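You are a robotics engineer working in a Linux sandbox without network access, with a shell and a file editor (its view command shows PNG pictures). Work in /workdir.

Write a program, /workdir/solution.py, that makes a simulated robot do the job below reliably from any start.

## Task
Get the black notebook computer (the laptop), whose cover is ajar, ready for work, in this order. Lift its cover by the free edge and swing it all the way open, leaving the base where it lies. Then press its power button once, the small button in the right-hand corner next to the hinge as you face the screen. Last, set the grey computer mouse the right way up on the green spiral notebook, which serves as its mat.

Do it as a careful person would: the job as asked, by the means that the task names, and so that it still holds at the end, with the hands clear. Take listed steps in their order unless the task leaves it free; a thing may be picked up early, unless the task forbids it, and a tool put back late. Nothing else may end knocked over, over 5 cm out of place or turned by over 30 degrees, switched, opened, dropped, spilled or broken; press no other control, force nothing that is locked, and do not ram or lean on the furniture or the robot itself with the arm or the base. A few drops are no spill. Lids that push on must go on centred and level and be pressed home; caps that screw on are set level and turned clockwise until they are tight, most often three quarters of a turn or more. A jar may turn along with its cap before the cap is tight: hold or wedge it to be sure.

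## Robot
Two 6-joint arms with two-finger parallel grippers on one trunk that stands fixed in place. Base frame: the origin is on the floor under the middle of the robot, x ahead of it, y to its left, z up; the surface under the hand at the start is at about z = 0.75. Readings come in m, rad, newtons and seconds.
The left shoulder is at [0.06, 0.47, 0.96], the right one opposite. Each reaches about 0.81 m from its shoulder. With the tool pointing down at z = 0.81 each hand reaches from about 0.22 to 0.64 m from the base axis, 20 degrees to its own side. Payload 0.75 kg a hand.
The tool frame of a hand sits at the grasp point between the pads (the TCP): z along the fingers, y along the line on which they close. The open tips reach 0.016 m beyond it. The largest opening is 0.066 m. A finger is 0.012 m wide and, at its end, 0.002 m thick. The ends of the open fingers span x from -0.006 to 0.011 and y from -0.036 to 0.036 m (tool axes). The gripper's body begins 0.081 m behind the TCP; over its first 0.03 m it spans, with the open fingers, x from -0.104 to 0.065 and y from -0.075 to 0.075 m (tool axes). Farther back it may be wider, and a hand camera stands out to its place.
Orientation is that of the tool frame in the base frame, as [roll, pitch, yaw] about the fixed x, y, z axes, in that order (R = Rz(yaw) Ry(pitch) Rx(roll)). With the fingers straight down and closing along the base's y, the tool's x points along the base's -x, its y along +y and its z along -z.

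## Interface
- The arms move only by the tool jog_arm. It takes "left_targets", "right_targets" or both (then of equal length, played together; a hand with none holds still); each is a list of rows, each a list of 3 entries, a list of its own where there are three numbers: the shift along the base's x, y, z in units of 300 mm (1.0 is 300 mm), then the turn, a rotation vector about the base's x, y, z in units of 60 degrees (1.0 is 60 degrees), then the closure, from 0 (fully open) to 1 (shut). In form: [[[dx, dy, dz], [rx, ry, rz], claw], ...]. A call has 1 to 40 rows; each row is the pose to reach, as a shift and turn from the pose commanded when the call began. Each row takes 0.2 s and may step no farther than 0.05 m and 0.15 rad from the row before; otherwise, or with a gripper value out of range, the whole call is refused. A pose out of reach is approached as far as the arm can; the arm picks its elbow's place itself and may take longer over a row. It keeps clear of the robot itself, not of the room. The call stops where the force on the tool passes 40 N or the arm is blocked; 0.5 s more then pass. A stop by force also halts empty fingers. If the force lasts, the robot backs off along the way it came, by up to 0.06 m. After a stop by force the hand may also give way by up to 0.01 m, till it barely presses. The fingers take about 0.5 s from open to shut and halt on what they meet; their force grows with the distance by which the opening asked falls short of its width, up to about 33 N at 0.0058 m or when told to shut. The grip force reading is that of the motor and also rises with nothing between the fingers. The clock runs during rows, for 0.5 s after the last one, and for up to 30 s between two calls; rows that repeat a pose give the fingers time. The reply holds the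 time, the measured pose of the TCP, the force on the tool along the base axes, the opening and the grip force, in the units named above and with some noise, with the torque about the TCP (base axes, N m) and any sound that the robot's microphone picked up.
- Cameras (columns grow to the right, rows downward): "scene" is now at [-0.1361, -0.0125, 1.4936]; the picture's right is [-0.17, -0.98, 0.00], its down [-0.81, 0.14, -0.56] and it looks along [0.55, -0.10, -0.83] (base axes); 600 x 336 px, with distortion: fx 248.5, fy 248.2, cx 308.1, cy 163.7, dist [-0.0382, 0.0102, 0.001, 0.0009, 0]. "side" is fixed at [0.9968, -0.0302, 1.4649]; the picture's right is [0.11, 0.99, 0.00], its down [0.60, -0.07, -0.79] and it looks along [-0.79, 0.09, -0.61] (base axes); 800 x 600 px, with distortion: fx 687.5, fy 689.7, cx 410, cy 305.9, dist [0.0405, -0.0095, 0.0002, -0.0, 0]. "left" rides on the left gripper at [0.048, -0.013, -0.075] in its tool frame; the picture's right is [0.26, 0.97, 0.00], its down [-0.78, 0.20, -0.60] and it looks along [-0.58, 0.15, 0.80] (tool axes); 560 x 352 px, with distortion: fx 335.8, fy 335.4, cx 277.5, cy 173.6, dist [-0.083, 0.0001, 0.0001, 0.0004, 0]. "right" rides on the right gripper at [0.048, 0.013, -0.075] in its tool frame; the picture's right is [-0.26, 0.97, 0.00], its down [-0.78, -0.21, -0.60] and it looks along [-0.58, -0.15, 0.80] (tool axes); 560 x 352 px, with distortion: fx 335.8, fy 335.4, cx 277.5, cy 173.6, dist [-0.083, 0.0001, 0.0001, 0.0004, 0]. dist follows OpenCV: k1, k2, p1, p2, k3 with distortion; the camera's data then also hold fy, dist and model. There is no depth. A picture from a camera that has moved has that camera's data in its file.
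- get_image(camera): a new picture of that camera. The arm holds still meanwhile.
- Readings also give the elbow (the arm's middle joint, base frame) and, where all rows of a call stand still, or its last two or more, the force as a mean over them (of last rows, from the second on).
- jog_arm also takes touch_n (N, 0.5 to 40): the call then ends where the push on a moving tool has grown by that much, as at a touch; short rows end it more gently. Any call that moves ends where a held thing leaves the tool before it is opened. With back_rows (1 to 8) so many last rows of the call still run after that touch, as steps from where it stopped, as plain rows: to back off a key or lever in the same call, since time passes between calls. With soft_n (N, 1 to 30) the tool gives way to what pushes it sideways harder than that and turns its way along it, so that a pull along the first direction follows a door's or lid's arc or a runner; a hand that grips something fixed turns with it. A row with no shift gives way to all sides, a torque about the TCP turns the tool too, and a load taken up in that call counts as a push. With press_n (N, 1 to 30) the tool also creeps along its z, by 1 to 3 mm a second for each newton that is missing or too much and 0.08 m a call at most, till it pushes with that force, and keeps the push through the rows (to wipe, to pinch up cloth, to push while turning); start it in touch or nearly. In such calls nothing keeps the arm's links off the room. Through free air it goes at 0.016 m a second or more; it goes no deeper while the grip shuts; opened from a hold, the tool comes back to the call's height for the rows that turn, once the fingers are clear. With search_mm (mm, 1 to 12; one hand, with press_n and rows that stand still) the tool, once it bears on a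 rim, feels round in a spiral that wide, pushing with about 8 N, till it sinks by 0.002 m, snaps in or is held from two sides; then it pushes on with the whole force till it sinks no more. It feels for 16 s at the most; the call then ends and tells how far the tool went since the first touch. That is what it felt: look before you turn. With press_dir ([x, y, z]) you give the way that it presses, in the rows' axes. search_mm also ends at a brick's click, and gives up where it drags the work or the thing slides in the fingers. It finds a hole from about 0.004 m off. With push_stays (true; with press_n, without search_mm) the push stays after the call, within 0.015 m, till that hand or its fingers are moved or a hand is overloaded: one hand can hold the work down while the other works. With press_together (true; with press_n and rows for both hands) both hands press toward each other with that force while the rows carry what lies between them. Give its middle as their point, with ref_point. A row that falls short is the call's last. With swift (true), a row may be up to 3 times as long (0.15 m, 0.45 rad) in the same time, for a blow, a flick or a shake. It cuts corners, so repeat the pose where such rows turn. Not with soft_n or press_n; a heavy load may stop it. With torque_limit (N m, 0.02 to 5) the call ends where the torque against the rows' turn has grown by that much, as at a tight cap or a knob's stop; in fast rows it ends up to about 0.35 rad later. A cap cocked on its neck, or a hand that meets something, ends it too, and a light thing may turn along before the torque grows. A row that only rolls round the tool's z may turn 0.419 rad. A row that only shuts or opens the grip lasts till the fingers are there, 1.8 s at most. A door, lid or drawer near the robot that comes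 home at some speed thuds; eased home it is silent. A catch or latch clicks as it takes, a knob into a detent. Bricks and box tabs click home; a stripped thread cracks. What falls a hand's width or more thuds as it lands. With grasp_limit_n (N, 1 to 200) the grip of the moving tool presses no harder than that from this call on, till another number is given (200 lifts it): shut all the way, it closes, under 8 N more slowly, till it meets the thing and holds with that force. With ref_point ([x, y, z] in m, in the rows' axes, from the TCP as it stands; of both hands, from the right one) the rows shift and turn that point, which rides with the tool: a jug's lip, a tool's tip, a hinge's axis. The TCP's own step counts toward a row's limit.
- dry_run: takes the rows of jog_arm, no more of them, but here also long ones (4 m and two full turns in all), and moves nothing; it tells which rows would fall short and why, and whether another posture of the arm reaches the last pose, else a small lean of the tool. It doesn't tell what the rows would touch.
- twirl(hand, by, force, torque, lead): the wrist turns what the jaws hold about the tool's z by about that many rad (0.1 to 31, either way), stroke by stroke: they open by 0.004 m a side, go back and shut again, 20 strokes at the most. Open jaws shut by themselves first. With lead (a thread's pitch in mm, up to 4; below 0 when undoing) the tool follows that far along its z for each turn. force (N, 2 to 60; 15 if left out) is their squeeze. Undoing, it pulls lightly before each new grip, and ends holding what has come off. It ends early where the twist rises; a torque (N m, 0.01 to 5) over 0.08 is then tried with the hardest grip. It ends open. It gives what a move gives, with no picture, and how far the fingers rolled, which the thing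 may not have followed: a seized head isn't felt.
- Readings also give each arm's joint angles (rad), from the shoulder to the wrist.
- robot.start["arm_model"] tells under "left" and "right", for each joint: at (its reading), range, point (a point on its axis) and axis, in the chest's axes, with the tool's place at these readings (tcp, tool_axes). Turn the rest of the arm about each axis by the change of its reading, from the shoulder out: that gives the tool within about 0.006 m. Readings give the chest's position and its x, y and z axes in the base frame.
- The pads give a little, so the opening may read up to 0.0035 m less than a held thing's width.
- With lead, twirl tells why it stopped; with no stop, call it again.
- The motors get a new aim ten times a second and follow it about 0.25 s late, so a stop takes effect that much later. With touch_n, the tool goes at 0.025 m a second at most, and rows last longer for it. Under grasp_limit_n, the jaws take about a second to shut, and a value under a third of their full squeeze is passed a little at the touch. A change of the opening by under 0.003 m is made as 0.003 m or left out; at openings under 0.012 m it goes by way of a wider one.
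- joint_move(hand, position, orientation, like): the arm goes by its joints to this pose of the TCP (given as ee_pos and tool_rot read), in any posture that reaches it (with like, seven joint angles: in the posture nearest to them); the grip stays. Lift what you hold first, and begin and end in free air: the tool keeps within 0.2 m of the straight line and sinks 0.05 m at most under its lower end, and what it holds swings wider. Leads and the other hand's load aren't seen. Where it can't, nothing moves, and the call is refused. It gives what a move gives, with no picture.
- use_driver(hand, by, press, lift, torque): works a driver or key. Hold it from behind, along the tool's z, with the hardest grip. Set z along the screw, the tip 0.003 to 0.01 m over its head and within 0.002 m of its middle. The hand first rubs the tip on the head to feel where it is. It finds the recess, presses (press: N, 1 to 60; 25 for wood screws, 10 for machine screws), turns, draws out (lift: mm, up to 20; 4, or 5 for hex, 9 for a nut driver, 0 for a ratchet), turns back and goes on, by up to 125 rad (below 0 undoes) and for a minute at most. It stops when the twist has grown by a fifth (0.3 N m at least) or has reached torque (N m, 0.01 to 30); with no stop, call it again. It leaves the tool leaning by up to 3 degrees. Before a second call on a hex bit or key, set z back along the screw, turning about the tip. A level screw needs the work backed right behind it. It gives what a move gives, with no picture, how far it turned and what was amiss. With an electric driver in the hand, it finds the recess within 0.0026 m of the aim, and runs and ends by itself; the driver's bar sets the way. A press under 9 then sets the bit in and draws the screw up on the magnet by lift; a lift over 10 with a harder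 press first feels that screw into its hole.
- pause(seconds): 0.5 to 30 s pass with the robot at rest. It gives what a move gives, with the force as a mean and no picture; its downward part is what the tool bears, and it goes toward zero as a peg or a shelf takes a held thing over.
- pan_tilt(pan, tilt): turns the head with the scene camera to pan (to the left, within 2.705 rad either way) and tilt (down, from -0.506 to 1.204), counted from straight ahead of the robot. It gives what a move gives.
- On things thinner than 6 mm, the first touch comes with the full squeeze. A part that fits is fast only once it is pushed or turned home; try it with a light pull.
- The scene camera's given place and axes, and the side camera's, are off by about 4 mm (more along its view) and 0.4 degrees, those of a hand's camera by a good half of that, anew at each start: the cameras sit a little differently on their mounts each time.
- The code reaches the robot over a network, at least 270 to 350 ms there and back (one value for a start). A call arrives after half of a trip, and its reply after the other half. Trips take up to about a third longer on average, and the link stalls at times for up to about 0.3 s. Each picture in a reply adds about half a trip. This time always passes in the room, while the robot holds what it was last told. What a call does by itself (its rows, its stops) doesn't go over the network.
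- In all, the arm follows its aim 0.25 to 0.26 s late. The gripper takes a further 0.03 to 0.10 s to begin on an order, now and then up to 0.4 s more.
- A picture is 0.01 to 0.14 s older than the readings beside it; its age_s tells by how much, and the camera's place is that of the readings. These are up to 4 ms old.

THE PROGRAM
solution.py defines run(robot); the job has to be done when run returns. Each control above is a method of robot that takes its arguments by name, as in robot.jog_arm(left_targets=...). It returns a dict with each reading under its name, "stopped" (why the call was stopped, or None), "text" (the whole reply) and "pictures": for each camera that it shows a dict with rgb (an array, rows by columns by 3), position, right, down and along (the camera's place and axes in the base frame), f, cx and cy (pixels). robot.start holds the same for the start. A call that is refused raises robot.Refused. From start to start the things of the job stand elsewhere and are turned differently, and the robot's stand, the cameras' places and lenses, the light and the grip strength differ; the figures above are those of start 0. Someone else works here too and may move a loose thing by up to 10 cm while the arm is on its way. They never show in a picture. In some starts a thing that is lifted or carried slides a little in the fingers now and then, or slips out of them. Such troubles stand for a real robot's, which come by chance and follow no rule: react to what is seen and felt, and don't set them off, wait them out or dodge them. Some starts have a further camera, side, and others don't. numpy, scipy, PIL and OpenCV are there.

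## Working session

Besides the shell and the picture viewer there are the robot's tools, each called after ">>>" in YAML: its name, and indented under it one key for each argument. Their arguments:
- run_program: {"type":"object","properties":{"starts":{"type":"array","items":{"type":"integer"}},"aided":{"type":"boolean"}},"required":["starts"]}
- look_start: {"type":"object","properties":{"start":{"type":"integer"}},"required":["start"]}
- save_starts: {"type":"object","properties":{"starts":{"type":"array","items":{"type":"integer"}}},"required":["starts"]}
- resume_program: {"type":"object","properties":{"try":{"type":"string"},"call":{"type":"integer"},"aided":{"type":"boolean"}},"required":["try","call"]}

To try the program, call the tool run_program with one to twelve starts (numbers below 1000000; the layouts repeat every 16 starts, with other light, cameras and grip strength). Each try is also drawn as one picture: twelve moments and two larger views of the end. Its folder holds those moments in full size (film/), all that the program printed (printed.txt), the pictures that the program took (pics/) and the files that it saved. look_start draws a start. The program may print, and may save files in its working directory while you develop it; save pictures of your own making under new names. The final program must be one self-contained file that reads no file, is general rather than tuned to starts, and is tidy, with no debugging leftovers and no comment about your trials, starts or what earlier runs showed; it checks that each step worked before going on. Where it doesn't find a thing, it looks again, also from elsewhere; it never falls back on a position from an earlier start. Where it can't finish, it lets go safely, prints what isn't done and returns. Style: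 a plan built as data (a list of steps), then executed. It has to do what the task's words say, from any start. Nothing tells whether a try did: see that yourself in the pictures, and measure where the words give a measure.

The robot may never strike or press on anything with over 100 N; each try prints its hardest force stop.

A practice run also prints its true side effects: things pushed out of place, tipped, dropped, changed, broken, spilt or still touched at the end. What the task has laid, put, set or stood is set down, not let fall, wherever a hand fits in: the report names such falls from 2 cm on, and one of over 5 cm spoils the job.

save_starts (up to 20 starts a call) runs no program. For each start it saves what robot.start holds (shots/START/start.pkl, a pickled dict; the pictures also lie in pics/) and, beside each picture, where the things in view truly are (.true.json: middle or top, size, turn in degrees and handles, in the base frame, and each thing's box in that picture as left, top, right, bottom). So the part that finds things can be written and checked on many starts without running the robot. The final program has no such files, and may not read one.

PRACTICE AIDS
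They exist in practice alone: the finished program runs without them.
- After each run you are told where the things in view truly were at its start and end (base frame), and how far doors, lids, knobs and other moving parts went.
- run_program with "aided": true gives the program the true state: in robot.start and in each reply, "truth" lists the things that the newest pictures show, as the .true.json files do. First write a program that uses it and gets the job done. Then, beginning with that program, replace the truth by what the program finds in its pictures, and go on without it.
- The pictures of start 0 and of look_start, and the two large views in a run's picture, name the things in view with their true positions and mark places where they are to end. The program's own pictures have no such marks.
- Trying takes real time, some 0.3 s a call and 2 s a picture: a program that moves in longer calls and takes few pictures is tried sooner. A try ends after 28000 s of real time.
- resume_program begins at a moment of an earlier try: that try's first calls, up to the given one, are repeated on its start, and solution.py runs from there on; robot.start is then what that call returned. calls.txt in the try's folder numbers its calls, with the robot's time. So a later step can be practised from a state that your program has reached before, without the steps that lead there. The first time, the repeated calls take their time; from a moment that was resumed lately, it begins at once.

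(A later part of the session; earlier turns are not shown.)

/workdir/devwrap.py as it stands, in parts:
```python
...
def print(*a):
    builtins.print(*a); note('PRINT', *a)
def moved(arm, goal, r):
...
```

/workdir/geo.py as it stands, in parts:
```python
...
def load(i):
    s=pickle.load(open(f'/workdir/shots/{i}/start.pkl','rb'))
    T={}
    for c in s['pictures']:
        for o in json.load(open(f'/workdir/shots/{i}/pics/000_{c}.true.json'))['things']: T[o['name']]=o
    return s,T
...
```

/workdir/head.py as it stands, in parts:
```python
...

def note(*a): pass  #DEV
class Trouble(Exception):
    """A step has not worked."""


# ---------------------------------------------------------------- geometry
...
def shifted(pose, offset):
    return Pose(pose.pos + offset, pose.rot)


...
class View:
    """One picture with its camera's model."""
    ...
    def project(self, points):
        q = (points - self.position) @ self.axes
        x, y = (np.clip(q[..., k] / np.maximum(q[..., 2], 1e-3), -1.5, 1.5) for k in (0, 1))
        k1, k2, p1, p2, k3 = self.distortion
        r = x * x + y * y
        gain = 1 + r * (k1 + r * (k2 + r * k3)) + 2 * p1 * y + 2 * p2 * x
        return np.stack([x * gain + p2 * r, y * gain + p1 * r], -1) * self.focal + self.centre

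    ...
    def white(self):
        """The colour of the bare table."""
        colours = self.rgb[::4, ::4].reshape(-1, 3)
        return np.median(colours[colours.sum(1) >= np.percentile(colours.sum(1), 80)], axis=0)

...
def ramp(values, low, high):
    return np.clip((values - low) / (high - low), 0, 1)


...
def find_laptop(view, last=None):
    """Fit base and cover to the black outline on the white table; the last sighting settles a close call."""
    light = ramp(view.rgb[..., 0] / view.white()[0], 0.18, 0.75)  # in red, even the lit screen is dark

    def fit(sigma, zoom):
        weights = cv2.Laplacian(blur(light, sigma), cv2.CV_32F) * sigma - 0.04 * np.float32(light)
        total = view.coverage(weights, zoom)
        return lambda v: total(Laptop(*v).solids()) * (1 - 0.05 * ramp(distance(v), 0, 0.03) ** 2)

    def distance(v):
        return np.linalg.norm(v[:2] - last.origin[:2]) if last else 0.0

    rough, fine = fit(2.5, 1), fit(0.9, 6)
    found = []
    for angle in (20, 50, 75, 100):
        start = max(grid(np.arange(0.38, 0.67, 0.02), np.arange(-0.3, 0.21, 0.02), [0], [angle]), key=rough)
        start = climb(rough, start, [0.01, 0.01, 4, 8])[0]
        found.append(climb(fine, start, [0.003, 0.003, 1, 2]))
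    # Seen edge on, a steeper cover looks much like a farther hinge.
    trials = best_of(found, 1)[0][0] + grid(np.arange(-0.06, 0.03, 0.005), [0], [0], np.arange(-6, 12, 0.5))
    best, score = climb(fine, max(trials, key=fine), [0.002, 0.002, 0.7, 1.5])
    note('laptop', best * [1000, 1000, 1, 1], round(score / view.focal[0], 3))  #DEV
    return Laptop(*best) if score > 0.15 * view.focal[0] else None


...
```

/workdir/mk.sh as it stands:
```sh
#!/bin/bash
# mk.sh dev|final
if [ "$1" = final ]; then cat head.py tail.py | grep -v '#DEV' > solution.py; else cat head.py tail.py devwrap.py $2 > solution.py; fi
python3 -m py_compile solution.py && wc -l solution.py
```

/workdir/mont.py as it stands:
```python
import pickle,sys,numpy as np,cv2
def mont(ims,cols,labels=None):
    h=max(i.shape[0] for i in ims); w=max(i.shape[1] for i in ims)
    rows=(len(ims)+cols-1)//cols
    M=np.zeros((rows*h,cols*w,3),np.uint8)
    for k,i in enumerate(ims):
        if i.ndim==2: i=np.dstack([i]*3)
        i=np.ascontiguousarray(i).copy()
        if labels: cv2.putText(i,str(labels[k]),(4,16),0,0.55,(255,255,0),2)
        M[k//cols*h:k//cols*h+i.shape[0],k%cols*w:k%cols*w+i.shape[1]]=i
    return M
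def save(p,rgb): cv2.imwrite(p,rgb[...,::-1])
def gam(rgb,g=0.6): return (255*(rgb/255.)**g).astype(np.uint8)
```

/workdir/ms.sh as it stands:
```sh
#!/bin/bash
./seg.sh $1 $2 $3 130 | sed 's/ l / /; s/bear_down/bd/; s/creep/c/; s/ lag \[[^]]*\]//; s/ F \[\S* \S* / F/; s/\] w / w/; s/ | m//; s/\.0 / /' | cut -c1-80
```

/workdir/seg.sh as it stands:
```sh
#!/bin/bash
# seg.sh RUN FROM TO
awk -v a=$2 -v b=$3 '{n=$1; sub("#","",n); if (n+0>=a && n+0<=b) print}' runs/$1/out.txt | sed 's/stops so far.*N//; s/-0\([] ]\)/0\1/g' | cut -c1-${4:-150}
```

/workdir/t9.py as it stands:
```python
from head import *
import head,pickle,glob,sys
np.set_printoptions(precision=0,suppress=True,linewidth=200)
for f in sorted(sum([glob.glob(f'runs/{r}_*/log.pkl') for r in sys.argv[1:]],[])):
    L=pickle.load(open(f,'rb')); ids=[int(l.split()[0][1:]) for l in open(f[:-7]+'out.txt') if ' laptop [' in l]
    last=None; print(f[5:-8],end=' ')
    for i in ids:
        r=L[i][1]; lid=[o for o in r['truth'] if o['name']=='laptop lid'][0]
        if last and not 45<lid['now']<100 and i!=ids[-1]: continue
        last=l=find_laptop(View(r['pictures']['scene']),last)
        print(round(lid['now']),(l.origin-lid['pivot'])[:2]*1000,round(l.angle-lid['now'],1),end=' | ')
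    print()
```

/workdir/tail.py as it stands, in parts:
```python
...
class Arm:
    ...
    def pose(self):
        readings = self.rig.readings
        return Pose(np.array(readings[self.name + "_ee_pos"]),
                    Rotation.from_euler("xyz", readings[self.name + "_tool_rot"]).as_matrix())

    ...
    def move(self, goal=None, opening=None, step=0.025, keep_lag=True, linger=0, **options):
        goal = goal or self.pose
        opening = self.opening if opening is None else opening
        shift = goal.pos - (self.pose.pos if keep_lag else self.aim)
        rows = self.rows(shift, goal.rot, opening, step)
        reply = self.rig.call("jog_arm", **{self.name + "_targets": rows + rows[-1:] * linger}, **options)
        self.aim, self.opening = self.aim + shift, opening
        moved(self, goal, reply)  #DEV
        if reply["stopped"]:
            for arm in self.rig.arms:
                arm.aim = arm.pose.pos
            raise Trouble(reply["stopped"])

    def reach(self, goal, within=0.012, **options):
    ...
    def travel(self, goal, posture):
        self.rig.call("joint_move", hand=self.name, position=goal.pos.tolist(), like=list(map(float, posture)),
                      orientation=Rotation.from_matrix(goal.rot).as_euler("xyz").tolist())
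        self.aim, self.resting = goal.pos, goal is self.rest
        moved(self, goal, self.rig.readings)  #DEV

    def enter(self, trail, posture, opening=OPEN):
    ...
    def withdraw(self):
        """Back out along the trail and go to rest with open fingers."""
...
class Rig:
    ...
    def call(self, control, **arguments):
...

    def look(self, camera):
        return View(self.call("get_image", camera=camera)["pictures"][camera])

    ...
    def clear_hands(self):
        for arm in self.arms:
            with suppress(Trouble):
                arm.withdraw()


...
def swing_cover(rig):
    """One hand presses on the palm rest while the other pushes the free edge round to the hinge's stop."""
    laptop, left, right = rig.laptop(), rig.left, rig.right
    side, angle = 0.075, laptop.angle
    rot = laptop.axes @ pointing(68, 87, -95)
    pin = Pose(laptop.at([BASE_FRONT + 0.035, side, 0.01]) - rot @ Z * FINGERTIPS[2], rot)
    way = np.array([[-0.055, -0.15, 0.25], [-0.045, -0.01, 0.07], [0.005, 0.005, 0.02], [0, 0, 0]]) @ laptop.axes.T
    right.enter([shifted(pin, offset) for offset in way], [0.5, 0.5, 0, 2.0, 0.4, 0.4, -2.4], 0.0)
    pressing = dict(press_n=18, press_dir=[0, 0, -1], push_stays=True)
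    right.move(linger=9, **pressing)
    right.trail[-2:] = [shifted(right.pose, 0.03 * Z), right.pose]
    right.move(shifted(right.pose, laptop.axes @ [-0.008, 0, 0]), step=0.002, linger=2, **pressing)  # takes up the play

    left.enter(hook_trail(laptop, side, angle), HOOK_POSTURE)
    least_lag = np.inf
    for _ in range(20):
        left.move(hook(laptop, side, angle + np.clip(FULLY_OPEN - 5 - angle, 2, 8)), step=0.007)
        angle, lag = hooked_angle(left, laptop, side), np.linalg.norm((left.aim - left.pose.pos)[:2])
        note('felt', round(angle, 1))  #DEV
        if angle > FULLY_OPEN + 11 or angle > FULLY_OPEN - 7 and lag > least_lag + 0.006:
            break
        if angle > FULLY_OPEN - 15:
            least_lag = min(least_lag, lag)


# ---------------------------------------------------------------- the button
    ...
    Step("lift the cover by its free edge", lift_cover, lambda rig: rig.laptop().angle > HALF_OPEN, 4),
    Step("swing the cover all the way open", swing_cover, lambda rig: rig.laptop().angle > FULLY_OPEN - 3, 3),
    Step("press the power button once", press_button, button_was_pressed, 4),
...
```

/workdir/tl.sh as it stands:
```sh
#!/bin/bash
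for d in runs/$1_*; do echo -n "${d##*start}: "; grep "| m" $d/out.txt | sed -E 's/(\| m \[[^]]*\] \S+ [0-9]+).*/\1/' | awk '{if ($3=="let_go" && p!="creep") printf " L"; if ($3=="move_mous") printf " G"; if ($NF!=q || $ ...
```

>>> run_program:
  starts: [12,13,4,5,15,7]
  aided: true

```text
start 12: the program ran to its end; ended at 413 s after 268 calls; force stops 0; side effects: none; picture: runs/025_start12/film.png
truly, at the start (base frame, m): laptop lid middle [0.332, -0.13, 0.813], turned to 20.0 degrees (shut 0.0, open 105.0); computer mouse middle [0.236, 0.2, 0.769], turned 14.0 degrees; notebook middle [0.409, 0.181, 0.756], turned 89.0 degrees; laptop middle [0.325, -0.13, 0.76], turned 90.0 degrees
truly, at the end (base frame, m): laptop lid middle [0.471, -0.133, 0.887], turned to 105.0 degrees (shut 0.0, open 105.0); laptop power button middle [0.418, -0.291, 0.766], slid to -0.0 (shut 0.0, open 0.002); computer mouse middle [0.412, 0.187, 0.782], turned 23.0 degrees; notebook middle [0.409, 0.181, 0.756], turned 89.0 degrees; Menu key middle [0.478, 0.466, 0.772], slid to -0.0 (shut 0.0, open 0.004); right Ctrl key middle [0.477, 0.443, 0.772], slid to -0.0 (shut 0.0, open 0.004); Fn key middle [0.479, 0.49, 0.772], slid to -0.0 (shut 0.0, open 0.004); right Alt key middle [0.479, 0.513, 0.772], slid to -0.0 (shut 0.0, open 0.004); right Shift key middle [0.496, 0.456, 0.772], slid to -0.0 (shut 0.0, open 0.004); Right key middle [0.476, 0.38, 0.772], slid to -0.0 (shut 0.0, open 0.004); Up key middle [0.495, 0.398, 0.772], slid to -0.0 (shut 0.0, open 0.004); number pad 0 key middle [0.475, 0.347, 0.772], slid to -0.0 (shut 0.0, open 0.004); Space key middle [0.481, 0.583, 0.772], slid to -0.0 (shut 0.0, open 0.004); Enter key middle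 [0.515, 0.451, 0.772], slid to -0.0 (shut 0.0, open 0.004); number pad 1 key middle [0.494, 0.356, 0.772], slid to -0.0 (shut 0.0, open 0.004); number pad dot key middle [0.474, 0.319, 0.772], slid to -0.0 (shut 0.0, open 0.004)
truly, parts that move: laptop lid turns from 0 (shut) to 105 (open) degrees: 20 at the start, 19.8 to 105 on the way, 105 at the end; Menu key slides from 0 (shut) to 4 (open) mm: -0 at the start, -0 to -0 on the way, -0 at the end; right Ctrl key slides from 0 (shut) to 4 (open) mm: -0 at the start, -0 to -0 on the way, -0 at the end; Fn key slides from 0 (shut) to 4 (open) mm: -0 at the start, -0 to -0 on the way, -0 at the end; right Alt key slides from 0 (shut) to 4 (open) mm: -0 at the start, -0 to -0 on the way, -0 at the end; right Shift key slides from 0 (shut) to 4 (open) mm: -0 at the start, -0 to -0 on the way, -0 at the end; Right key slides from 0 (shut) to 4 (open) mm: -0 at the start, -0 to -0 on the way, -0 at the end; number pad 0 key slides from 0 (shut) to 4 (open) mm: -0 at the start, -0 to -0 on the way, -0 at the end
Trying to set the mouse on the notebook: stopped in row 1 (left hand): the held thing left the tool; the commanded pose is now the measured one.
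All steps are done.

start 13: the program ran to its end; ended at 293 s after 203 calls; force stops 0; side effects: none; picture: runs/025_start13/film.png
truly, at the start (base frame, m): laptop lid middle [0.332, -0.13, 0.813], turned to 20.0 degrees (shut 0.0, open 105.0); computer mouse middle [0.245, 0.15, 0.769], turned 0.0 degrees; notebook middle [0.41, 0.169, 0.756], turned 98.0 degrees; laptop middle [0.325, -0.13, 0.76], turned 90.0 degrees
truly, at the end (base frame, m): laptop lid middle [0.469, -0.13, 0.887], turned to 105.0 degrees (shut 0.0, open 105.0); laptop power button middle [0.419, -0.289, 0.766], slid to -0.0 (shut 0.0, open 0.002); computer mouse middle [0.405, 0.163, 0.782], turned 3.0 degrees; notebook middle [0.41, 0.169, 0.756], turned 98.0 degrees; Menu key middle [0.478, 0.466, 0.772], slid to -0.0 (shut 0.0, open 0.004); right Ctrl key middle [0.477, 0.443, 0.772], slid to -0.0 (shut 0.0, open 0.004); Fn key middle [0.479, 0.49, 0.772], slid to -0.0 (shut 0.0, open 0.004); Left key middle [0.477, 0.417, 0.772], slid to -0.0 (shut 0.0, open 0.004); Down key middle [0.476, 0.398, 0.772], slid to -0.0 (shut 0.0, open 0.004); Right key middle [0.476, 0.38, 0.772], slid to -0.0 (shut 0.0, open 0.004); right Shift key middle [0.496, 0.456, 0.772], slid to -0.0 (shut 0.0, open 0.004); Up key middle [0.495, 0.398, 0.772], slid to -0.0 (shut 0.0, open 0.004); number pad 0 key middle [0.475, 0.347, 0.772], slid to -0.0 (shut 0.0, open 0.004); Enter key middle [0.515, 0.451, 0.772], slid to -0.0 (shut 0.0, open 0.004); quote key middle [0.516, 0.482, 0.772], slid to -0.0 (shut 0.0, open 0.004); Space key middle [0.481, 0.583, 0.772], slid to -0.0 (shut 0.0, open 0.004)
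truly, parts that move: laptop lid turns from 0 (shut) to 105 (open) degrees: 20 at the start, 19.8 to 105 on the way, 105 at the end; Menu key slides from 0 (shut) to 4 (open) mm: -0 at the start, -0 to -0 on the way, -0 at the end; right Ctrl key slides from 0 (shut) to 4 (open) mm: -0 at the start, -0 to -0 on the way, -0 at the end; Fn key slides from 0 (shut) to 4 (open) mm: -0 at the start, -0 to -0 on the way, -0 at the end; right Alt key slides from 0 (shut) to 4 (open) mm: -0 at the start, -0 to -0 on the way, -0 at the end; Right key slides from 0 (shut) to 4 (open) mm: -0 at the start, -0 to -0 on the way, -0 at the end; right Shift key slides from 0 (shut) to 4 (open) mm: -0 at the start, -0 to -0 on the way, -0 at the end; number pad 0 key slides from 0 (shut) to 4 (open) mm: -0 at the start, -0 to -0 on the way, -0 at the end
All steps are done.

start 4: the program ran to its end; ended at 308 s after 202 calls; force stops 0; side effects: none; picture: runs/025_start4/film.png
truly, at the start (base frame, m): laptop lid middle [0.432, -0.13, 0.812], turned to 19.8 degrees (shut 0.0, open 105.0); computer mouse middle [0.332, 0.226, 0.769], turned 172.0 degrees; notebook middle [0.495, 0.17, 0.756], turned -90.0 degrees; laptop middle [0.425, -0.13, 0.76], turned 90.0 degrees
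truly, at the end (base frame, m): laptop lid middle [0.573, -0.129, 0.887], turned to 105.0 degrees (shut 0.0, open 105.0); computer mouse middle [0.498, 0.167, 0.782], turned 172.0 degrees; notebook middle [0.495, 0.17, 0.756], turned -90.0 degrees; Menu key middle [0.578, 0.466, 0.772], slid to -0.0 (shut 0.0, open 0.004); right Ctrl key middle [0.577, 0.443, 0.772], slid to -0.0 (shut 0.0, open 0.004); Fn key middle [0.579, 0.49, 0.772], slid to -0.0 (shut 0.0, open 0.004); Left key middle [0.577, 0.417, 0.772], slid to -0.0 (shut 0.0, open 0.004); right Alt key middle [0.579, 0.513, 0.772], slid to -0.0 (shut 0.0, open 0.004); Down key middle [0.576, 0.398, 0.772], slid to -0.0 (shut 0.0, open 0.004); Right key middle [0.576, 0.38, 0.772], slid to -0.0 (shut 0.0, open 0.004); right Shift key middle [0.596, 0.456, 0.772], slid to -0.0 (shut 0.0, open 0.004); slash key middle [0.597, 0.491, 0.772], slid to -0.0 (shut 0.0, open 0.004); dot key middle [0.598, 0.51, 0.772], slid to -0.0 (shut 0.0, open 0.004); number pad 0 key middle [0.575, 0.347, 0.772], slid to -0.0 (shut 0.0, open 0.004); Up key middle [0.595, 0.398, 0.772], slid to -0.0 (shut 0.0, open 0.004); Space key middle [0.581, 0.583, 0.772], slid to -0.0 (shut 0.0, open 0.004)
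truly, parts that move: laptop lid turns from 0 (shut) to 105 (open) degrees: 19.8 at the start, 19.5 to 105 on the way, 105 at the end; Menu key slides from 0 (shut) to 4 (open) mm: -0 at the start, -0 to -0 on the way, -0 at the end; right Ctrl key slides from 0 (shut) to 4 (open) mm: -0 at the start, -0 to -0 on the way, -0 at the end; Fn key slides from 0 (shut) to 4 (open) mm: -0 at the start, -0 to -0 on the way, -0 at the end; Left key slides from 0 (shut) to 4 (open) mm: -0 at the start, -0 to -0 on the way, -0 at the end; right Alt key slides from 0 (shut) to 4 (open) mm: -0 at the start, -0 to -0 on the way, -0 at the end; Down key slides from 0 (shut) to 4 (open) mm: -0 at the start, -0 to -0 on the way, -0 at the end; Right key slides from 0 (shut) to 4 (open) mm: -0 at the start, -0 to -0 on the way, -0 at the end
All steps are done.

start 5: the program ran to its end; ended at 288 s after 201 calls; force stops 0; side effects: none; picture: runs/025_start5/film.png
truly, at the start (base frame, m): laptop lid middle [0.382, -0.08, 0.813], turned to 19.9 degrees (shut 0.0, open 105.0); computer mouse middle [0.289, 0.209, 0.769], turned -176.0 degrees; notebook middle [0.445, 0.22, 0.756], turned -90.0 degrees; laptop middle [0.375, -0.08, 0.76], turned 90.0 degrees
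truly, at the end (base frame, m): laptop lid middle [0.522, -0.079, 0.887], turned to 105.0 degrees (shut 0.0, open 105.0); laptop power button middle [0.472, -0.238, 0.766], slid to -0.0 (shut 0.0, open 0.002); computer mouse middle [0.439, 0.212, 0.782], turned -172.0 degrees; notebook middle [0.444, 0.22, 0.756], turned -90.0 degrees; Left key middle [0.527, 0.467, 0.772], slid to -0.0 (shut 0.0, open 0.004); Down key middle [0.526, 0.448, 0.772], slid to -0.0 (shut 0.0, open 0.004); right Ctrl key middle [0.527, 0.493, 0.772], slid to -0.0 (shut 0.0, open 0.004); Right key middle [0.526, 0.43, 0.772], slid to -0.0 (shut 0.0, open 0.004); Menu key middle [0.528, 0.516, 0.772], slid to -0.0 (shut 0.0, open 0.004); number pad 0 key middle [0.525, 0.397, 0.772], slid to -0.0 (shut 0.0, open 0.004); Fn key middle [0.529, 0.539, 0.772], slid to -0.0 (shut 0.0, open 0.004); Up key middle [0.545, 0.448, 0.772], slid to -0.0 (shut 0.0, open 0.004); right Alt key middle [0.529, 0.563, 0.772], slid to -0.0 (shut 0.0, open 0.004); number pad dot key middle [0.524, 0.369, 0.772], slid to -0.0 (shut 0.0, open 0.004); right Shift key middle [0.547, 0.506, 0.772], slid to -0.0 (shut 0.0, open 0.004); number pad 1 key middle [0.544, 0.406, 0.772], slid to -0.0 (shut 0.0, open 0.004)
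truly, parts that move: laptop lid turns from 0 (shut) to 105 (open) degrees: 19.9 at the start, 19.7 to 105 on the way, 105 at the end; Left key slides from 0 (shut) to 4 (open) mm: -0 at the start, -0 to -0 on the way, -0 at the end; Down key slides from 0 (shut) to 4 (open) mm: -0 at the start, -0 to -0 on the way, -0 at the end; right Ctrl key slides from 0 (shut) to 4 (open) mm: -0 at the start, -0 to -0 on the way, -0 at the end; Right key slides from 0 (shut) to 4 (open) mm: -0 at the start, -0 to -0 on the way, -0 at the end; Menu key slides from 0 (shut) to 4 (open) mm: -0 at the start, -0 to -0 on the way, -0 at the end; number pad 0 key slides from 0 (shut) to 4 (open) mm: -0 at the start, -0 to -0 on the way, -0 at the end; Fn key slides from 0 (shut) to 4 (open) mm: -0 at the start, -0 to -0 on the way, -0 at the end
All steps are done.

start 15: the program ran to its end; ended at 283 s after 191 calls; force stops 0; side effects: none; picture: runs/025_start15/film.png
truly, at the start (base frame, m): laptop lid middle [0.382, -0.03, 0.813], turned to 19.9 degrees (shut 0.0, open 105.0); computer mouse middle [0.287, 0.228, 0.769], turned 1.0 degrees; notebook middle [0.445, 0.27, 0.756], turned -90.0 degrees; laptop middle [0.375, -0.03, 0.76], turned 90.0 degrees
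truly, at the end (base frame, m): laptop lid middle [0.524, -0.023, 0.887], turned to 105.0 degrees (shut 0.0, open 105.0); laptop power button middle [0.473, -0.182, 0.766], slid to -0.0 (shut 0.0, open 0.002); computer mouse middle [0.44, 0.275, 0.782], turned 7.0 degrees; notebook middle [0.445, 0.27, 0.756], turned -90.0 degrees; number pad 0 key middle [0.525, 0.447, 0.772], slid to -0.0 (shut 0.0, open 0.004); Right key middle [0.526, 0.48, 0.772], slid to -0.0 (shut 0.0, open 0.004); bottle cap middle [0.59, -0.69, 0.966], turned -90.0 degrees; Down key middle [0.526, 0.498, 0.772], slid to -0.0 (shut 0.0, open 0.004); number pad dot key middle [0.524, 0.419, 0.772], slid to -0.0 (shut 0.0, open 0.004); Left key middle [0.527, 0.517, 0.772], slid to -0.0 (shut 0.0, open 0.004); right Ctrl key middle [0.528, 0.543, 0.772], slid to -0.0 (shut 0.0, open 0.004); number pad Enter key middle [0.533, 0.4, 0.772], slid to -0.0 (shut 0.0, open 0.004); Up key middle [0.545, 0.498, 0.772], slid to -0.0 (shut 0.0, open 0.004); Menu key middle [0.528, 0.566, 0.772], slid to -0.0 (shut 0.0, open 0.004); Fn key middle [0.529, 0.589, 0.772], slid to -0.0 (shut 0.0, open 0.004); right Shift key middle [0.547, 0.556, 0.772], slid to -0.0 (shut 0.0, open 0.004)
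truly, parts that move: laptop lid turns from 0 (shut) to 105 (open) degrees: 19.9 at the start, 19.6 to 105 on the way, 105 at the end; number pad 0 key slides from 0 (shut) to 4 (open) mm: -0 at the start, -0 to -0 on the way, -0 at the end; Right key slides from 0 (shut) to 4 (open) mm: -0 at the start, -0 to -0 on the way, -0 at the end; Down key slides from 0 (shut) to 4 (open) mm: -0 at the start, -0 to -0 on the way, -0 at the end; number pad dot key slides from 0 (shut) to 4 (open) mm: -0 at the start, -0 to -0 on the way, -0 at the end; Left key slides from 0 (shut) to 4 (open) mm: -0 at the start, -0 to -0 on the way, -0 at the end; right Ctrl key slides from 0 (shut) to 4 (open) mm: -0 at the start, -0 to -0 on the way, -0 at the end; number pad Enter key slides from 0 (shut) to 4 (open) mm: -0 at the start, -0 to -0 on the way, -0 at the end
All steps are done.

start 7: the program ran to its end; ended at 298 s after 201 calls; force stops 0; side effects: none; picture: runs/025_start7/film.png
truly, at the start (base frame, m): laptop lid middle [0.382, -0.08, 0.813], turned to 19.9 degrees (shut 0.0, open 105.0); computer mouse middle [0.295, 0.2, 0.769], turned 0.0 degrees; notebook middle [0.506, 0.223, 0.756], turned -95.0 degrees; laptop middle [0.375, -0.08, 0.76], turned 90.0 degrees
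truly, at the end (base frame, m): laptop lid middle [0.521, -0.081, 0.887], turned to 105.0 degrees (shut 0.0, open 105.0); laptop power button middle [0.47, -0.24, 0.766], slid to -0.0 (shut 0.0, open 0.002); computer mouse middle [0.505, 0.213, 0.782], turned 1.0 degrees; notebook middle [0.506, 0.223, 0.756], turned -95.0 degrees; Left key middle [0.527, 0.467, 0.772], slid to -0.0 (shut 0.0, open 0.004); Down key middle [0.526, 0.448, 0.772], slid to -0.0 (shut 0.0, open 0.004); right Ctrl key middle [0.527, 0.493, 0.772], slid to -0.0 (shut 0.0, open 0.004); Right key middle [0.526, 0.43, 0.772], slid to -0.0 (shut 0.0, open 0.004); Menu key middle [0.528, 0.516, 0.772], slid to -0.0 (shut 0.0, open 0.004); number pad 0 key middle [0.525, 0.397, 0.772], slid to -0.0 (shut 0.0, open 0.004); Fn key middle [0.529, 0.54, 0.772], slid to -0.0 (shut 0.0, open 0.004); number pad dot key middle [0.524, 0.369, 0.772], slid to -0.0 (shut 0.0, open 0.004); Up key middle [0.545, 0.448, 0.772], slid to -0.0 (shut 0.0, open 0.004); right Shift key middle [0.546, 0.506, 0.772], slid to -0.0 (shut 0.0, open 0.004); number pad 1 key middle [0.544, 0.406, 0.772], slid to -0.0 (shut 0.0, open 0.004); number pad 2 key middle [0.543, 0.387, 0.772], slid to -0.0 (shut 0.0, open 0.004)
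truly, parts that move: laptop lid turns from 0 (shut) to 105 (open) degrees: 19.9 at the start, 19.8 to 105 on the way, 105 at the end; Left key slides from 0 (shut) to 4 (open) mm: -0 at the start, -0 to -0 on the way, -0 at the end; Down key slides from 0 (shut) to 4 (open) mm: -0 at the start, -0 to -0 on the way, -0 at the end; right Ctrl key slides from 0 (shut) to 4 (open) mm: -0 at the start, -0 to -0 on the way, -0 at the end; Right key slides from 0 (shut) to 4 (open) mm: -0 at the start, -0 to -0 on the way, -0 at the end; Menu key slides from 0 (shut) to 4 (open) mm: -0 at the start, -0 to -0 on the way, -0 at the end; number pad 0 key slides from 0 (shut) to 4 (open) mm: -0 at the start, -0 to -0 on the way, -0 at the end; number pad dot key slides from 0 (shut) to 4 (open) mm: -0 at the start, -0 to -0 on the way, -0 at the end
All steps are done.
```

```bash
cd /workdir && python3 sm.py 025; ./tl.sh 025; n=$(grep -m1 'left the tool' runs/025_start12/out.txt | cut -d' ' -f1); ./ms.sh 025_start12 $((n-9)) $((n+4)); ./mk.sh final
```

```text
## 025_start4 lift 19 57.5 [0 0] -0.6 F 36; swin 9 105.0 [3 1] -1.1 F 35; end 105.0 [-2 1] 1.1 Fmax 36 34 l lift_co
  lap 0.259 btn 0.88 blue 0.53 mouse 0.84 1.72 2.79 2.12 2.09 1.85 lean 0 tilt max 2 end 0 zmax 42
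   107 r bear_down  F [-1 -2 8] heard: click
## 025_start5 lift 19 53.6 [1 0] -0.0 F 24; swin 12 105.0 [4 0] -1.1 F 33; end 105.0 [-2 0] 1.1 Fmax 33 72 l swing_c
  lap 0.287 btn 0.89 blue 0.57 mouse 1.14 1.84 2.2 1.64 1.65 1.97 lean 0 tilt max 5 end 0 zmax 41
   108 r bear_down  F [0 -2 9] heard: click
## 025_start7 lift 19 55.1 [3 -2] -0.6 F 28; swin 10 105.0 [8 -2] -2.3 F 35; end 105.0 [-3 -1] 0.6 Fmax 35 59 l swing_c
  lap 0.278 btn 0.96 blue 0.64 mouse 1.57 2.04 2.29 1.95 1.7 1.95 lean 0 tilt max 1 end 0 zmax 39
   104 r bear_down  F [0 0 9] heard: click
## 025_start12 lift 19 53.6 [4 -3] -1.1 F 22; swin 10 105.0 [11 -2] -3.4 F 34; end 105.0 [-4 -3] 0.6 Fmax 34 59 l swing_c
  lap 0.178 btn 0.93 blue 0.51 mouse 0.68 1.61 2.01 1.62 1.36 0.66 1.7 2.05 1.77 1.35 2.05 lean 12 tilt max 1 end 0 zmax 38
   16 l enter [229 -104 864] e [-8 -1 4] 1 lag [6 -1   row 4 (row 4: the arm would meet the robot's body; short by 0.006 m and 0.0 rad)
   105 r bear_down  F [-2 0 12] heard: click stops so far: 2
   #176 PRINT Trying to set the mouse on the notebook: stopped in row 1 (left hand): the held thing left the tool
## 025_start13 lift 19 53.0 [2 -1] -0.6 F 26; swin 11 105.0 [7 1] -2.3 F 33; end 105.0 [-6 -1] 1.7 Fmax 33 61 l swing_c
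  lap 0.125 btn 0.94 blue 0.62 mouse 0.8 1.93 2.32 1.92 1.68 2.15 lean 0 tilt max 17 end 0 zmax 35
   105 r bear_down  F [1 1 12] heard: click
## 025_start15 lift 15 55.8 [4 4] -0.6 F 23; swin 9 105.0 [7 7] -2.3 F 26; end 105.0 [0 6] 1.1 Fmax 27 52 r swing_c
  lap 0.279 btn 0.96 blue 0.64 mouse 1.34 2.0 2.44 1.87 1.7 2.06 lean 0 tilt max 3 end 0 zmax 38
   100 r bear_down  F [-2 -1 7] heard: click
12:  G0101 L00 G0101010 L0100
13:  G0121(17)(16)(11)(10)65 L0200
15:  G01010121323232 L00
4:  G010102010 L0100
5:  G0101015 L00
7:  G01010101010 L00
150 ease [233 212 774] e [0 0 -2] 0 F17 w65 [236 200 769] 14 0 stops so far: 2
151 ease [233 212 774] e [0 0 -2] 0 F11 w65 [236 200 769] 14 0 stops so far: 2
152 ease [233 212 775] e [0 0 -2] 0 F6 w65 [236 200 769] 14 0 stops so far: 2
153 ease [233 212 775] e [0 0 -2] 0 F-2 w66 [236 200 769] 14 0 stops so far: 2
154 move_mous [233 212 775] e [0 0 0] 0 F0 w57 [236 200 769] 14 0 stops so far: 
155 c [232 215 776] e [-4 2 -5] 1 F-6 w57 [234 202 770] 14 1 stops so far: 2
156 c [236 213 781] e [-1 1 -1] 0 F-11 w57 [238 200 774] 14 0 stops so far: 2
157 c [239 212 787] e [0 -1 0] 0 F-10 w58 [240 196 769] 22 0 stops so far: 2
158 c [242 211 792] e [0 -1 -1] 1 F6 w38 [237 190 769] 22 1 stops so far: 2 stop
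159 ease [242 211 792] e [0 0 -2] 0 F4 w38 [237 190 769] 22 1 stops so far: 2
160 let_go [240 211 793] e [-1 0 0] 0 F0 w66 [236 189 769] 22 0 stops so far: 2
161 c [240 211 793] e [-1 0 -3] 0 F-3 w66 [236 189 769] 22 0 stops so far: 2
162 c [240 212 793] e [-1 1 -3] 1 F-7 w66 [236 189 769] 22 0 stops so far: 2
809 solution.py
```

```bash
cd /workdir && python3 - <<'E'
import pickle
L=pickle.load(open('runs/025_start12/log.pkl','rb'))
for i,(n,r) in enumerate(L):
    if 'stops so far' in r.get('text',''):
        for j in range(i-1,i+3): print(j,L[j][0],L[j][1].get('stopped'),[l[:200] for l in L[j][1]['text'].split('\n') if not l.startswith(('left_','right_','chest','head','t:'))])
        break
E
grep -E "move_mous|lean" runs/025_start12/out.txt | cut -c1-120;  ./ms.sh 025_start12 146 150; grep " laptop" runs/025_start13/out.txt runs/025_start12/out.txt | cut -d: -f2 | cut -c1-90; n=$(grep -m1 ' 17$' runs/025_start13/out.txt | cut -d' ' -f1); ./ms.sh 025_start13 $((n-7)) $((n+4))
```

```text
70 jog_arm None ["left joints allow a turn about the tool's z of: [2.793, -3.142]"]
71 jog_arm stopped in row 1 (right hand): the arm was blocked (hand on something outside); the commanded pose is now the measured one ["left joints allow a turn about the tool's z of: [2.793, -3.142]", 'stops so far: 1', 'stopped in row 1 (right hand): the arm was blocked (hand on something outside); the commanded pose is now the measured one']
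72 jog_arm None ["left joints allow a turn about the tool's z of: [2.967, -3.142]", 'stops so far: 1']
73 jog_arm None ["left joints allow a turn about the tool's z of: [2.967, -3.142]", 'stops so far: 1']
   #125 lean 12
   #131 lean 12
   #138 lean 16
154 l move_mous [233 212 775] e [0 0 0] 0 lag [3 -4 6] F [2 -0 -0] w 57 | m [236 200 769] 14.0 0 stops so far: 2
   #189 lean 12
   #195 lean 12
   #201 lean 12
217 l move_mous [235 197 772] e [0 0 0] 0 lag [3 -4 6] F [-2 4 -1] w 58 | m [240 190 769] 23.0 0 stops so far: 2
146 bd [233 211 778] e [-1 1 1] 0 F6 w66 [236 200 769] 14 0 stops so far: 2
147 bd [233 212 775] e [-2 2 1] 1 F10 w66 [236 200 769] 14 0 stops so far: 2
148 bd [233 212 774] e [-1 2 2] 1 F21 w65 [236 200 769] 14 0 stops so far: 2
150 ease [233 212 774] e [0 0 -2] 0 F17 w65 [236 200 769] 14 0 stops so far: 2
   #3 laptop [447.1 -131.4 -0.1 21.2] 0.263 ERR [3.1 -1.4 -0.1 1.2]
   #4 laptop [447.1 -131.7 -0.1 20.9] 0.263 ERR [3.1 -1.7 -0.1 0.9]
   #14 laptop [447.5 -130.5 -0 22.2] 0.236 ERR [3.5 -0.5 -0 2.3]
   #47 laptop [459.4 -131.6 -0 50.8] 0.315 ERR [13.4 -0.6 0.6 -2.2]
   #48 laptop [460.9 -131.5 0 50.5] 0.319 ERR [14.9 -0.5 0.6 -2.5]
   #49 laptop [461 -131.3 0 50.5] 0.318 ERR [15 -0.3 0.6 -2.5]
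   #85 laptop [448.9 -133.4 1.1 104.1] 0.298 ERR [10.9 -2.4 -0.7 -0.9]
   #87 laptop [444.6 -133.6 1.1 105.7] 0.303 ERR [6.6 -2.6 -0.6 0.7]
   #89 laptop [442.9 -133.1 1.1 106.9] 0.303 ERR [4.9 -2.1 -0.6 1.9]
   #90 laptop [443.5 -132.5 1.5 106.6] 0.3 ERR [5.5 -1.5 -0.3 1.6]
   #114 laptop [444.2 -133.1 1 105.9] 0.148 ERR [6.2 -2.1 -0.7 0.9]
   #116 laptop [446.5 -133.2 0.8 104.9] 0.125 ERR [8.5 -2.2 -0.9 -0.1]
   #118 laptop [443.1 -132.5 1.5 107.2] 0.145 ERR [5.1 -1.5 -0.2 2.2]
   #120 laptop [440.8 -133.9 1.2 106] 0.171 ERR [2.8 -2.9 -0.6 1]
   #203 laptop [440.8 -134 1.1 106] 0.172 ERR [2.8 -3 -0.6 1]
   #3 laptop [443.1 -125.6 -0.1 20.4] 0.292 ERR [-0.9 4.4 -0.1 0.4]
   #4 laptop [443.3 -125 0 20.2] 0.292 ERR [-0.7 5 0 0.2]
   #13 laptop [443.3 -125.1 -0 20.8] 0.245 ERR [0.3 4.9 -0 0.9]
   #46 laptop [458.5 -127.4 -0.9 51.3] 0.337 ERR [10.5 5.6 0.3 -2.2]
   #47 laptop [459.9 -127.4 -0.9 51.1] 0.342 ERR [11.9 5.6 0.3 -2.4]
   #48 laptop [459.5 -127.5 -0.9 51.2] 0.341 ERR [11.5 5.5 0.3 -2.3]
   #85 laptop [445.3 -128.8 0.2 103.9] 0.351 ERR [5.3 4.2 -0.4 -1.1]
   #87 laptop [442.2 -128.8 0.2 105] 0.359 ERR [2.2 4.2 -0.4 0]
   #89 laptop [441.5 -128.8 0.2 105.2] 0.359 ERR [1.5 4.2 -0.4 0.2]
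   #90 laptop [441.8 -128.8 0.2 105.2] 0.359 ERR [1.8 4.2 -0.4 0.2]
   #114 laptop [442.2 -128.8 0.2 105] 0.18 ERR [2.2 4.2 -0.4 0]
   #268 laptop [443.2 -128.8 0.1 104.6] 0.178 ERR [3.2 4.2 -0.4 -0.4]
158 c [263 160 790] e [1 0 0] 0 F-11 w56 [260 149 793] 0 1
159 c [265 159 795] e [1 -1 1] 0 F-10 w56 [262 149 798] 0 1
160 c [280 160 800] e [1 -1 5] 1 F-4 w56 [277 149 803] 0 2
161 c [296 162 801] e [2 -1 6] 1 F2 w56 [294 151 804] 0 2
162 c [310 164 795] e [-1 -1 0] 0 F1 w56 [308 154 798] 0 1
163 c [325 166 795] e [-1 -1 0] 0 F1 w56 [322 155 798] 0 1
164 c [339 168 794] e [0 0 0] 0 F2 w56 [337 156 798] 2 1
165 c [354 170 794] e [0 0 -1] 0 F2 w58 [352 156 792] 2 17
166 c [369 171 794] e [0 0 0] 1 F2 w57 [367 158 791] 1 16
167 c [384 174 796] e [0 1 2] 0 F2 w57 [382 160 793] 1 16
168 c [398 175 794] e [0 0 0] 0 F1 w57 [397 161 792] 1 16
169 c [409 176 794] e [0 0 0] 0 F0 w57 [407 162 792] 1 16
```

```bash
cd /workdir && cat > t12.py <<'E'
from head import *
import head,pickle,glob,sys
from mont import *
ims=[];lab=[]
for f in sorted(glob.glob('runs/025_*/log.pkl')):
    L=pickle.load(open(f,'rb')); r=L[-1][1]; lid=[o for o in r['truth'] if o['name']=='laptop lid'][0]
    view=View(r['pictures']['scene'])
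    im=cv2.resize(gam(r['pictures']['scene']['rgb'],.7),None,fx=1.8,fy=1.8,interpolation=cv2.INTER_CUBIC)
    c=view.project(np.array(lid['pivot'])); x0,y0=int(c[0]*1.8-260),int(c[1]*1.8-190)
    ims.append(im[y0:y0+320,x0:x0+440]); lab.append(f[5:-8])
save('tmp/a.png',mont(ims,3,lab))
E
python3 t12.py
```

```text
(no output)
```

View /workdir/tmp/a.png

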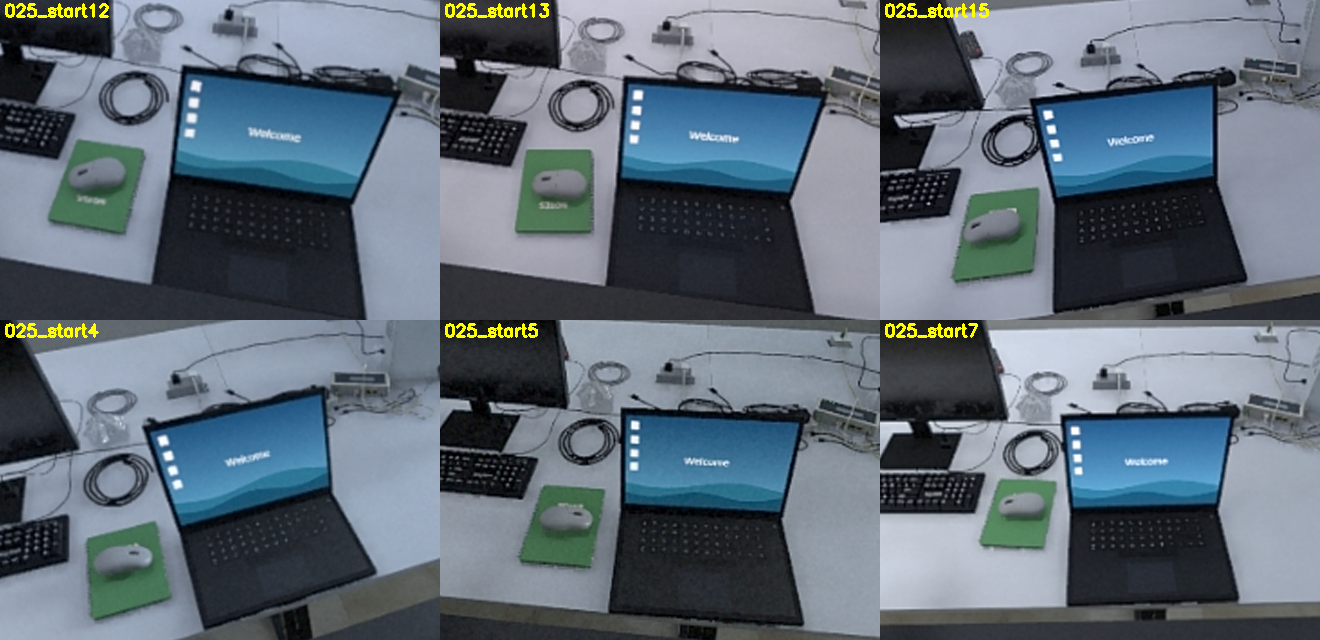

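```bash
cd /workdir && python3 - <<'E'
h=open('head.py').read()
def rep(s,a,b):
    assert s.count(a)==1,(s.count(a),a); return s.replace(a,b)
h=rep(h,'''    light = ramp(view.rgb[..., 0] / view.white()[0], 0.18, 0.75)  # in red, even the lit screen is dark
''','''    red, _, blue = np.moveaxis(view.rgb / view.white(), 2, 0)
    light = ramp(red, 0.18, 0.75) * ramp(blue - red, 0.4, 0.2)  # the lit screen counts as dark
''')
open('head.py','w').write(h)
s=open('t9.py').read()
s=s.replace("print(round(lid['now']),","print(round(lid['now']),SC[-1],").replace("for f in sorted(sum","SC=[];head.note=lambda *a:SC.append(round(a[2],2))\nfor f in sorted(sum").replace("if last and not 45<lid['now']<100 and i!=ids[-1]: continue","if last and abs(lid['now']-prev)<3 and i!=ids[-1]: continue\n        prev=lid['now']")
open('t9.py','w').write(s)
E
python3 t9.py 025; ./seg.sh 025_start12 58 62 170; ./seg.sh 025_start12 68 80 170; ./seg.sh 025_start4 30 38 150
```

```text
025_start12 20 0.29 [-1.  4.] 0.4 | 54 0.34 [10.  6.] -2.2 | 105 0.35 [4. 4.] -0.5 | 105 0.31 [2. 4.] 0.2 | 
025_start13 20 0.26 [ 3. -1.] 1.2 | 53 0.32 [13. -1.] -2.2 | 105 0.3 [10. -2.] -0.4 | 105 0.3 [ 4. -3.] 0.3 | 
025_start15 20 0.32 [-1.  9.] 0.1 | 56 0.37 [1. 9.] -0.7 | 105 0.41 [1. 9.] -0.2 | 105 0.39 [1. 9.] -0.2 | 
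025_start4 20 0.3 [3. 6.] -0.4 | 57 0.34 [6. 5.] -1.0 | 105 0.38 [6. 5.] 1.2 | 105 0.34 [5. 4.] 1.6 | 
025_start5 20 0.32 [-4.  1.] 0.3 | 54 0.36 [-2.  2.] -0.6 | 105 0.41 [-2.  1.] -0.2 | 105 0.39 [-2.  1.] -0.2 | 
025_start7 20 0.32 [ 1. -7.] 0.0 | 55 0.38 [ 4. -7.] -0.9 | 105 0.4 [ 2. -8.] 1.0 | 105 0.38 [ 1. -8.] 1.4 | 
58 l enter [320 -45 965] e [-3 -2 0] 0 lag [1 0 3] F [0 -2 6] w 66 | lid 53.4 [5 0 0] -1.7 R [260 -46 778] [5 -3 24]
59 l swing_cov [344 -47 970] e [-19 -3 -24] 3 lag [20 3 27] F [-21 26 -8] w 66 | lid 53.8 [8 -2 0] -2.3 R [263 -45 778] [5 -5 21]
   #59 felt 51.2
60 l swing_cov [363 -46 984] e [0 -2 -10] 1 lag [21 5 37] F [-17 20 -16] w 66 | lid 60.1 [9 -2 0] -2.9 R [264 -44 778] [3 -8 25]
   #60 felt 57.6
61 l swing_cov [385 -46 1009] e [1 -2 2] 1 lag [20 7 35] F [-18 21 -14] w 66 | lid 68.8 [9 -2 0] -2.9 R [264 -44 778] [3 -9 24]
   #61 felt 66.1
62 l swing_cov [410 -47 1022] e [-2 -3 3] 1 lag [22 9 32] F [-21 20 -12] w 66 | lid 76.6 [9 -2 0] -2.9 R [264 -43 778] [2 -10 26]
   #62 felt 73.8
68 l swing_cov [509 -53 1025] e [-6 -6 2] 1 lag [29 23 3] F [-27 14 6] w 66 | lid 105.0 [11 -2 0] -3.4 R [267 -42 778] [3 -10 26]
   #68 felt 102.1
69 l reach [505 -42 1002] e [13 5 -24] 2 lag [16 19 27] F [2 -18 0] w 66 | lid 105.0 [11 -2 0] -3.4 R [267 -42 778] [1 -12 28]
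70 l reach [508 -32 1019] e [17 14 -6] 2 lag [-1 5 33] F [12 -18 -3] w 66 | lid 105.0 [11 -2 0] -3.4 R [266 -42 778] [3 -8 28]
71 l reach [508 -32 1018] e [17 14 -7] 2 lag [-18 -9 39] F [-3 5 -1] w 66 | lid 105.0 [11 -2 0] -3.4 R [266 -42 778] [4 -6 23] stops so far: 1 stopped in row 1 (right han
72 l reach [457 -49 1033] e [3 -3 -13] 1 lag [-3 3 13] F [11 -18 -1] w 66 | lid 105.0 [11 -2 0] -3.4 R [266 -42 778] [5 -6 26] stops so far: 1
73 l reach [454 -46 1046] e [1 0 0] 0 lag [-4 3 13] F [9 -18 -2] w 66 | lid 105.0 [11 -2 0] -3.4 R [266 -42 778] [4 -6 26] stops so far: 1
74 l reach [454 -48 1100] e [0 -2 -6] 1 lag [-4 5 18] F [2 -1 -8] w 66 | lid 105.0 [11 -2 0] -3.4 R [266 -42 778] [4 -6 25] stops so far: 1
75 l withdraw [374 441 1081] e [74 -29 1] 30 lag [-74 29 -1] F [-10 3 -5] w 66 | lid 105.0 [11 -2 0] -3.4 R [266 -42 778] [4 -7 26] stops so far: 2 stopped (right hand): 
76 r reach [264 -43 778] e [4 3 0] 1 lag [-4 -3 0] F [6 -1 16] w 0 | lid 105.0 [10 -2 0] -2.9 stops so far: 2
77 r reach [246 -57 778] e [-14 -11 -30] 5 lag [10 8 30] F [9 11 -3] w 0 | lid 105.0 [-4 -3 0] 0.6 stops so far: 2
78 r reach [249 -52 795] e [-11 -6 -13] 3 lag [21 14 43] F [4 9 -7] w 0 | lid 105.0 [-4 -3 0] 0.6 stops so far: 2
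79 r reach [258 -49 805] e [-2 -3 -3] 1 lag [23 17 45] F [0 1 -7] w 0 | lid 105.0 [-4 -3 0] 0.6 stops so far: 2
80 r reach [217 -57 874] e [8 7 6] 2 lag [15 10 39] F [7 13 -5] w 0 | lid 105.0 [-4 -3 0] 0.6 stops so far: 2
30 l lift_cove [399 -101 944] e [-5 2 -32] 1 lag [5 -2 32] F [-8 18 -7] w 66 | lid 42.5 [0 0 0] -0.0 R [361 -290 784] [-11 0 25]
31 l lift_cove [392 -102 941] e [2 1 -31] 1 lag [-2 -1 31] F [9 -22 -4] w 14 | lid 48.1 [0 0 0] -0.0 R [361 -290 784] [-10 -1 26]
   #31 felt 46.3
32 l lift_cove [411 -102 963] e [-8 1 -26] 1 lag [8 -1 26] F [-14 26 -7] w 66 | lid 48.1 [0 0 0] -0.0 R [361 -290 784] [-11 -1 26]
33 l lift_cove [404 -102 959] e [-3 1 -27] 0 lag [3 -1 27] F [-7 16 -6] w 15 | lid 52.5 [0 0 0] -0.0 R [361 -290 784] [-10 -1 25]
   #33 felt 51.3
34 l lift_cove [422 -107 979] e [-13 -4 -22] 1 lag [13 4 22] F [-18 31 -6] w 66 | lid 52.6 [0 0 0] -0.6 R [361 -290 784] [-10 -1 25]
35 l lift_cove [419 -103 973] e [-3 0 -23] 1 lag [3 0 23] F [-9 18 -6] w 14 | lid 57.5 [0 0 0] -0.6 R [362 -290 784] [-9 -2 25]
   #35 felt 56.4
36 l lift_cove [420 -102 966] e [1 1 -17] 0 lag [-1 -1 17] F [3 -5 3] w 66 | lid 57.5 [0 0 0] -0.6 R [362 -290 784] [-10 -2 25]
37 l reach [422 -103 973] e [-3 0 -4] 0 lag [2 -1 21] F [-9 18 -5] w 66 | lid 57.5 [0 0 0] -0.6 R [362 -290 784] [-9 -1 24]
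38 l reach [400 -103 990] e [3 0 -18] 2 lag [-1 -1 40] F [-2 3 -8] w 66 | lid 57.5 [0 0 0] -0.6 R [362 -290 784] [-9 -1 24]
```

```bash
cd /workdir && python3 - <<'E'
h=open('head.py').read(); t=open('tail.py').read()
def rep(s,a,b):
    assert s.count(a)==1,(s.count(a),a); return s.replace(a,b)
h=rep(h,'(1 - 0.05 * ramp(distance(v), 0, 0.03) ** 2)','(1 - 0.08 * ramp(distance(v), 0, 0.03))')
h=rep(h,'''def note(*a): pass  #DEV
class Trouble(Exception):
    """A step has not worked."""
''','''class Trouble(Exception):
    """A step has not worked."""
def note(*a): pass  #DEV
''')
t=rep(t,'''        self.rig.call("joint_move", hand=self.name, position=goal.pos.tolist(), like=list(map(float, posture)),
                      orientation=Rotation.from_matrix(goal.rot).as_euler("xyz").tolist())
        self.aim, self.resting = goal.pos, goal is self.rest
        moved(self, goal, self.rig.readings)  #DEV
''','''        reply = self.rig.call("joint_move", hand=self.name, position=goal.pos.tolist(), like=list(map(float, posture)),
                              orientation=Rotation.from_matrix(goal.rot).as_euler("xyz").tolist())
        self.aim, self.resting = goal.pos, goal is self.rest and not reply["stopped"]
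        moved(self, goal, reply)  #DEV
        self.rig.heed_stop(reply)
''')
t=rep(t,'''        if reply["stopped"]:
            for arm in self.rig.arms:
                arm.aim = arm.pose.pos
            raise Trouble(reply["stopped"])
''','''        self.rig.heed_stop(reply)
''')
t=rep(t,'''    def look(self, camera):''','''    def heed_stop(self, reply):
        """A stop of either arm resets the aims of both."""
        if reply["stopped"]:
            for arm in self.arms:
                arm.aim = arm.pose.pos
            raise Trouble(reply["stopped"])

    def look(self, camera):''')
t=rep(t,'''        for arm in self.arms:
            with suppress(Trouble):
                arm.withdraw()
''','''        for arm, _ in itertools.product(self.arms, range(2)):
            with suppress(Trouble):
                arm.withdraw()
''')
t=rep(t,'''            least_lag = min(least_lag, lag)
''','''            least_lag = min(least_lag, lag)
    left.move(shifted(left.pose, 0.01 * Z), step=0.01, keep_lag=False)
''')
t=rep(t,'FULLY_OPEN - 3, 3)','FULLY_OPEN - 3, 4)')
open('head.py','w').write(h); open('tail.py','w').write(t)
E
python3 - <<'E'
import pickle,glob
for f in sorted(glob.glob('/workdir/runs/025_*/log.pkl')):
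    L=pickle.load(open(f,'rb')); print(f[-18:-8],[(i,n,r.get('heard')) for i,(n,r) in enumerate(L) if r.get('heard') or 'heard' in r.get('text','')], [ (i,o['now']) for i,(n,r) in enumerate(L) for o in r.get('truth',[]) if 'power button' in o['name'] and 'laptop' in o['name'] and abs(o['now'])>0])
E
./mk.sh dev
```

```text
25_start12 [(105, 'jog_arm', 'click')] []
25_start13 [(105, 'jog_arm', 'click')] []
25_start15 [(100, 'jog_arm', 'click')] []
025_start4 [(107, 'jog_arm', 'click')] []
025_start5 [(108, 'jog_arm', 'click')] []
025_start7 [(104, 'jog_arm', 'click')] []
877 solution.py
```

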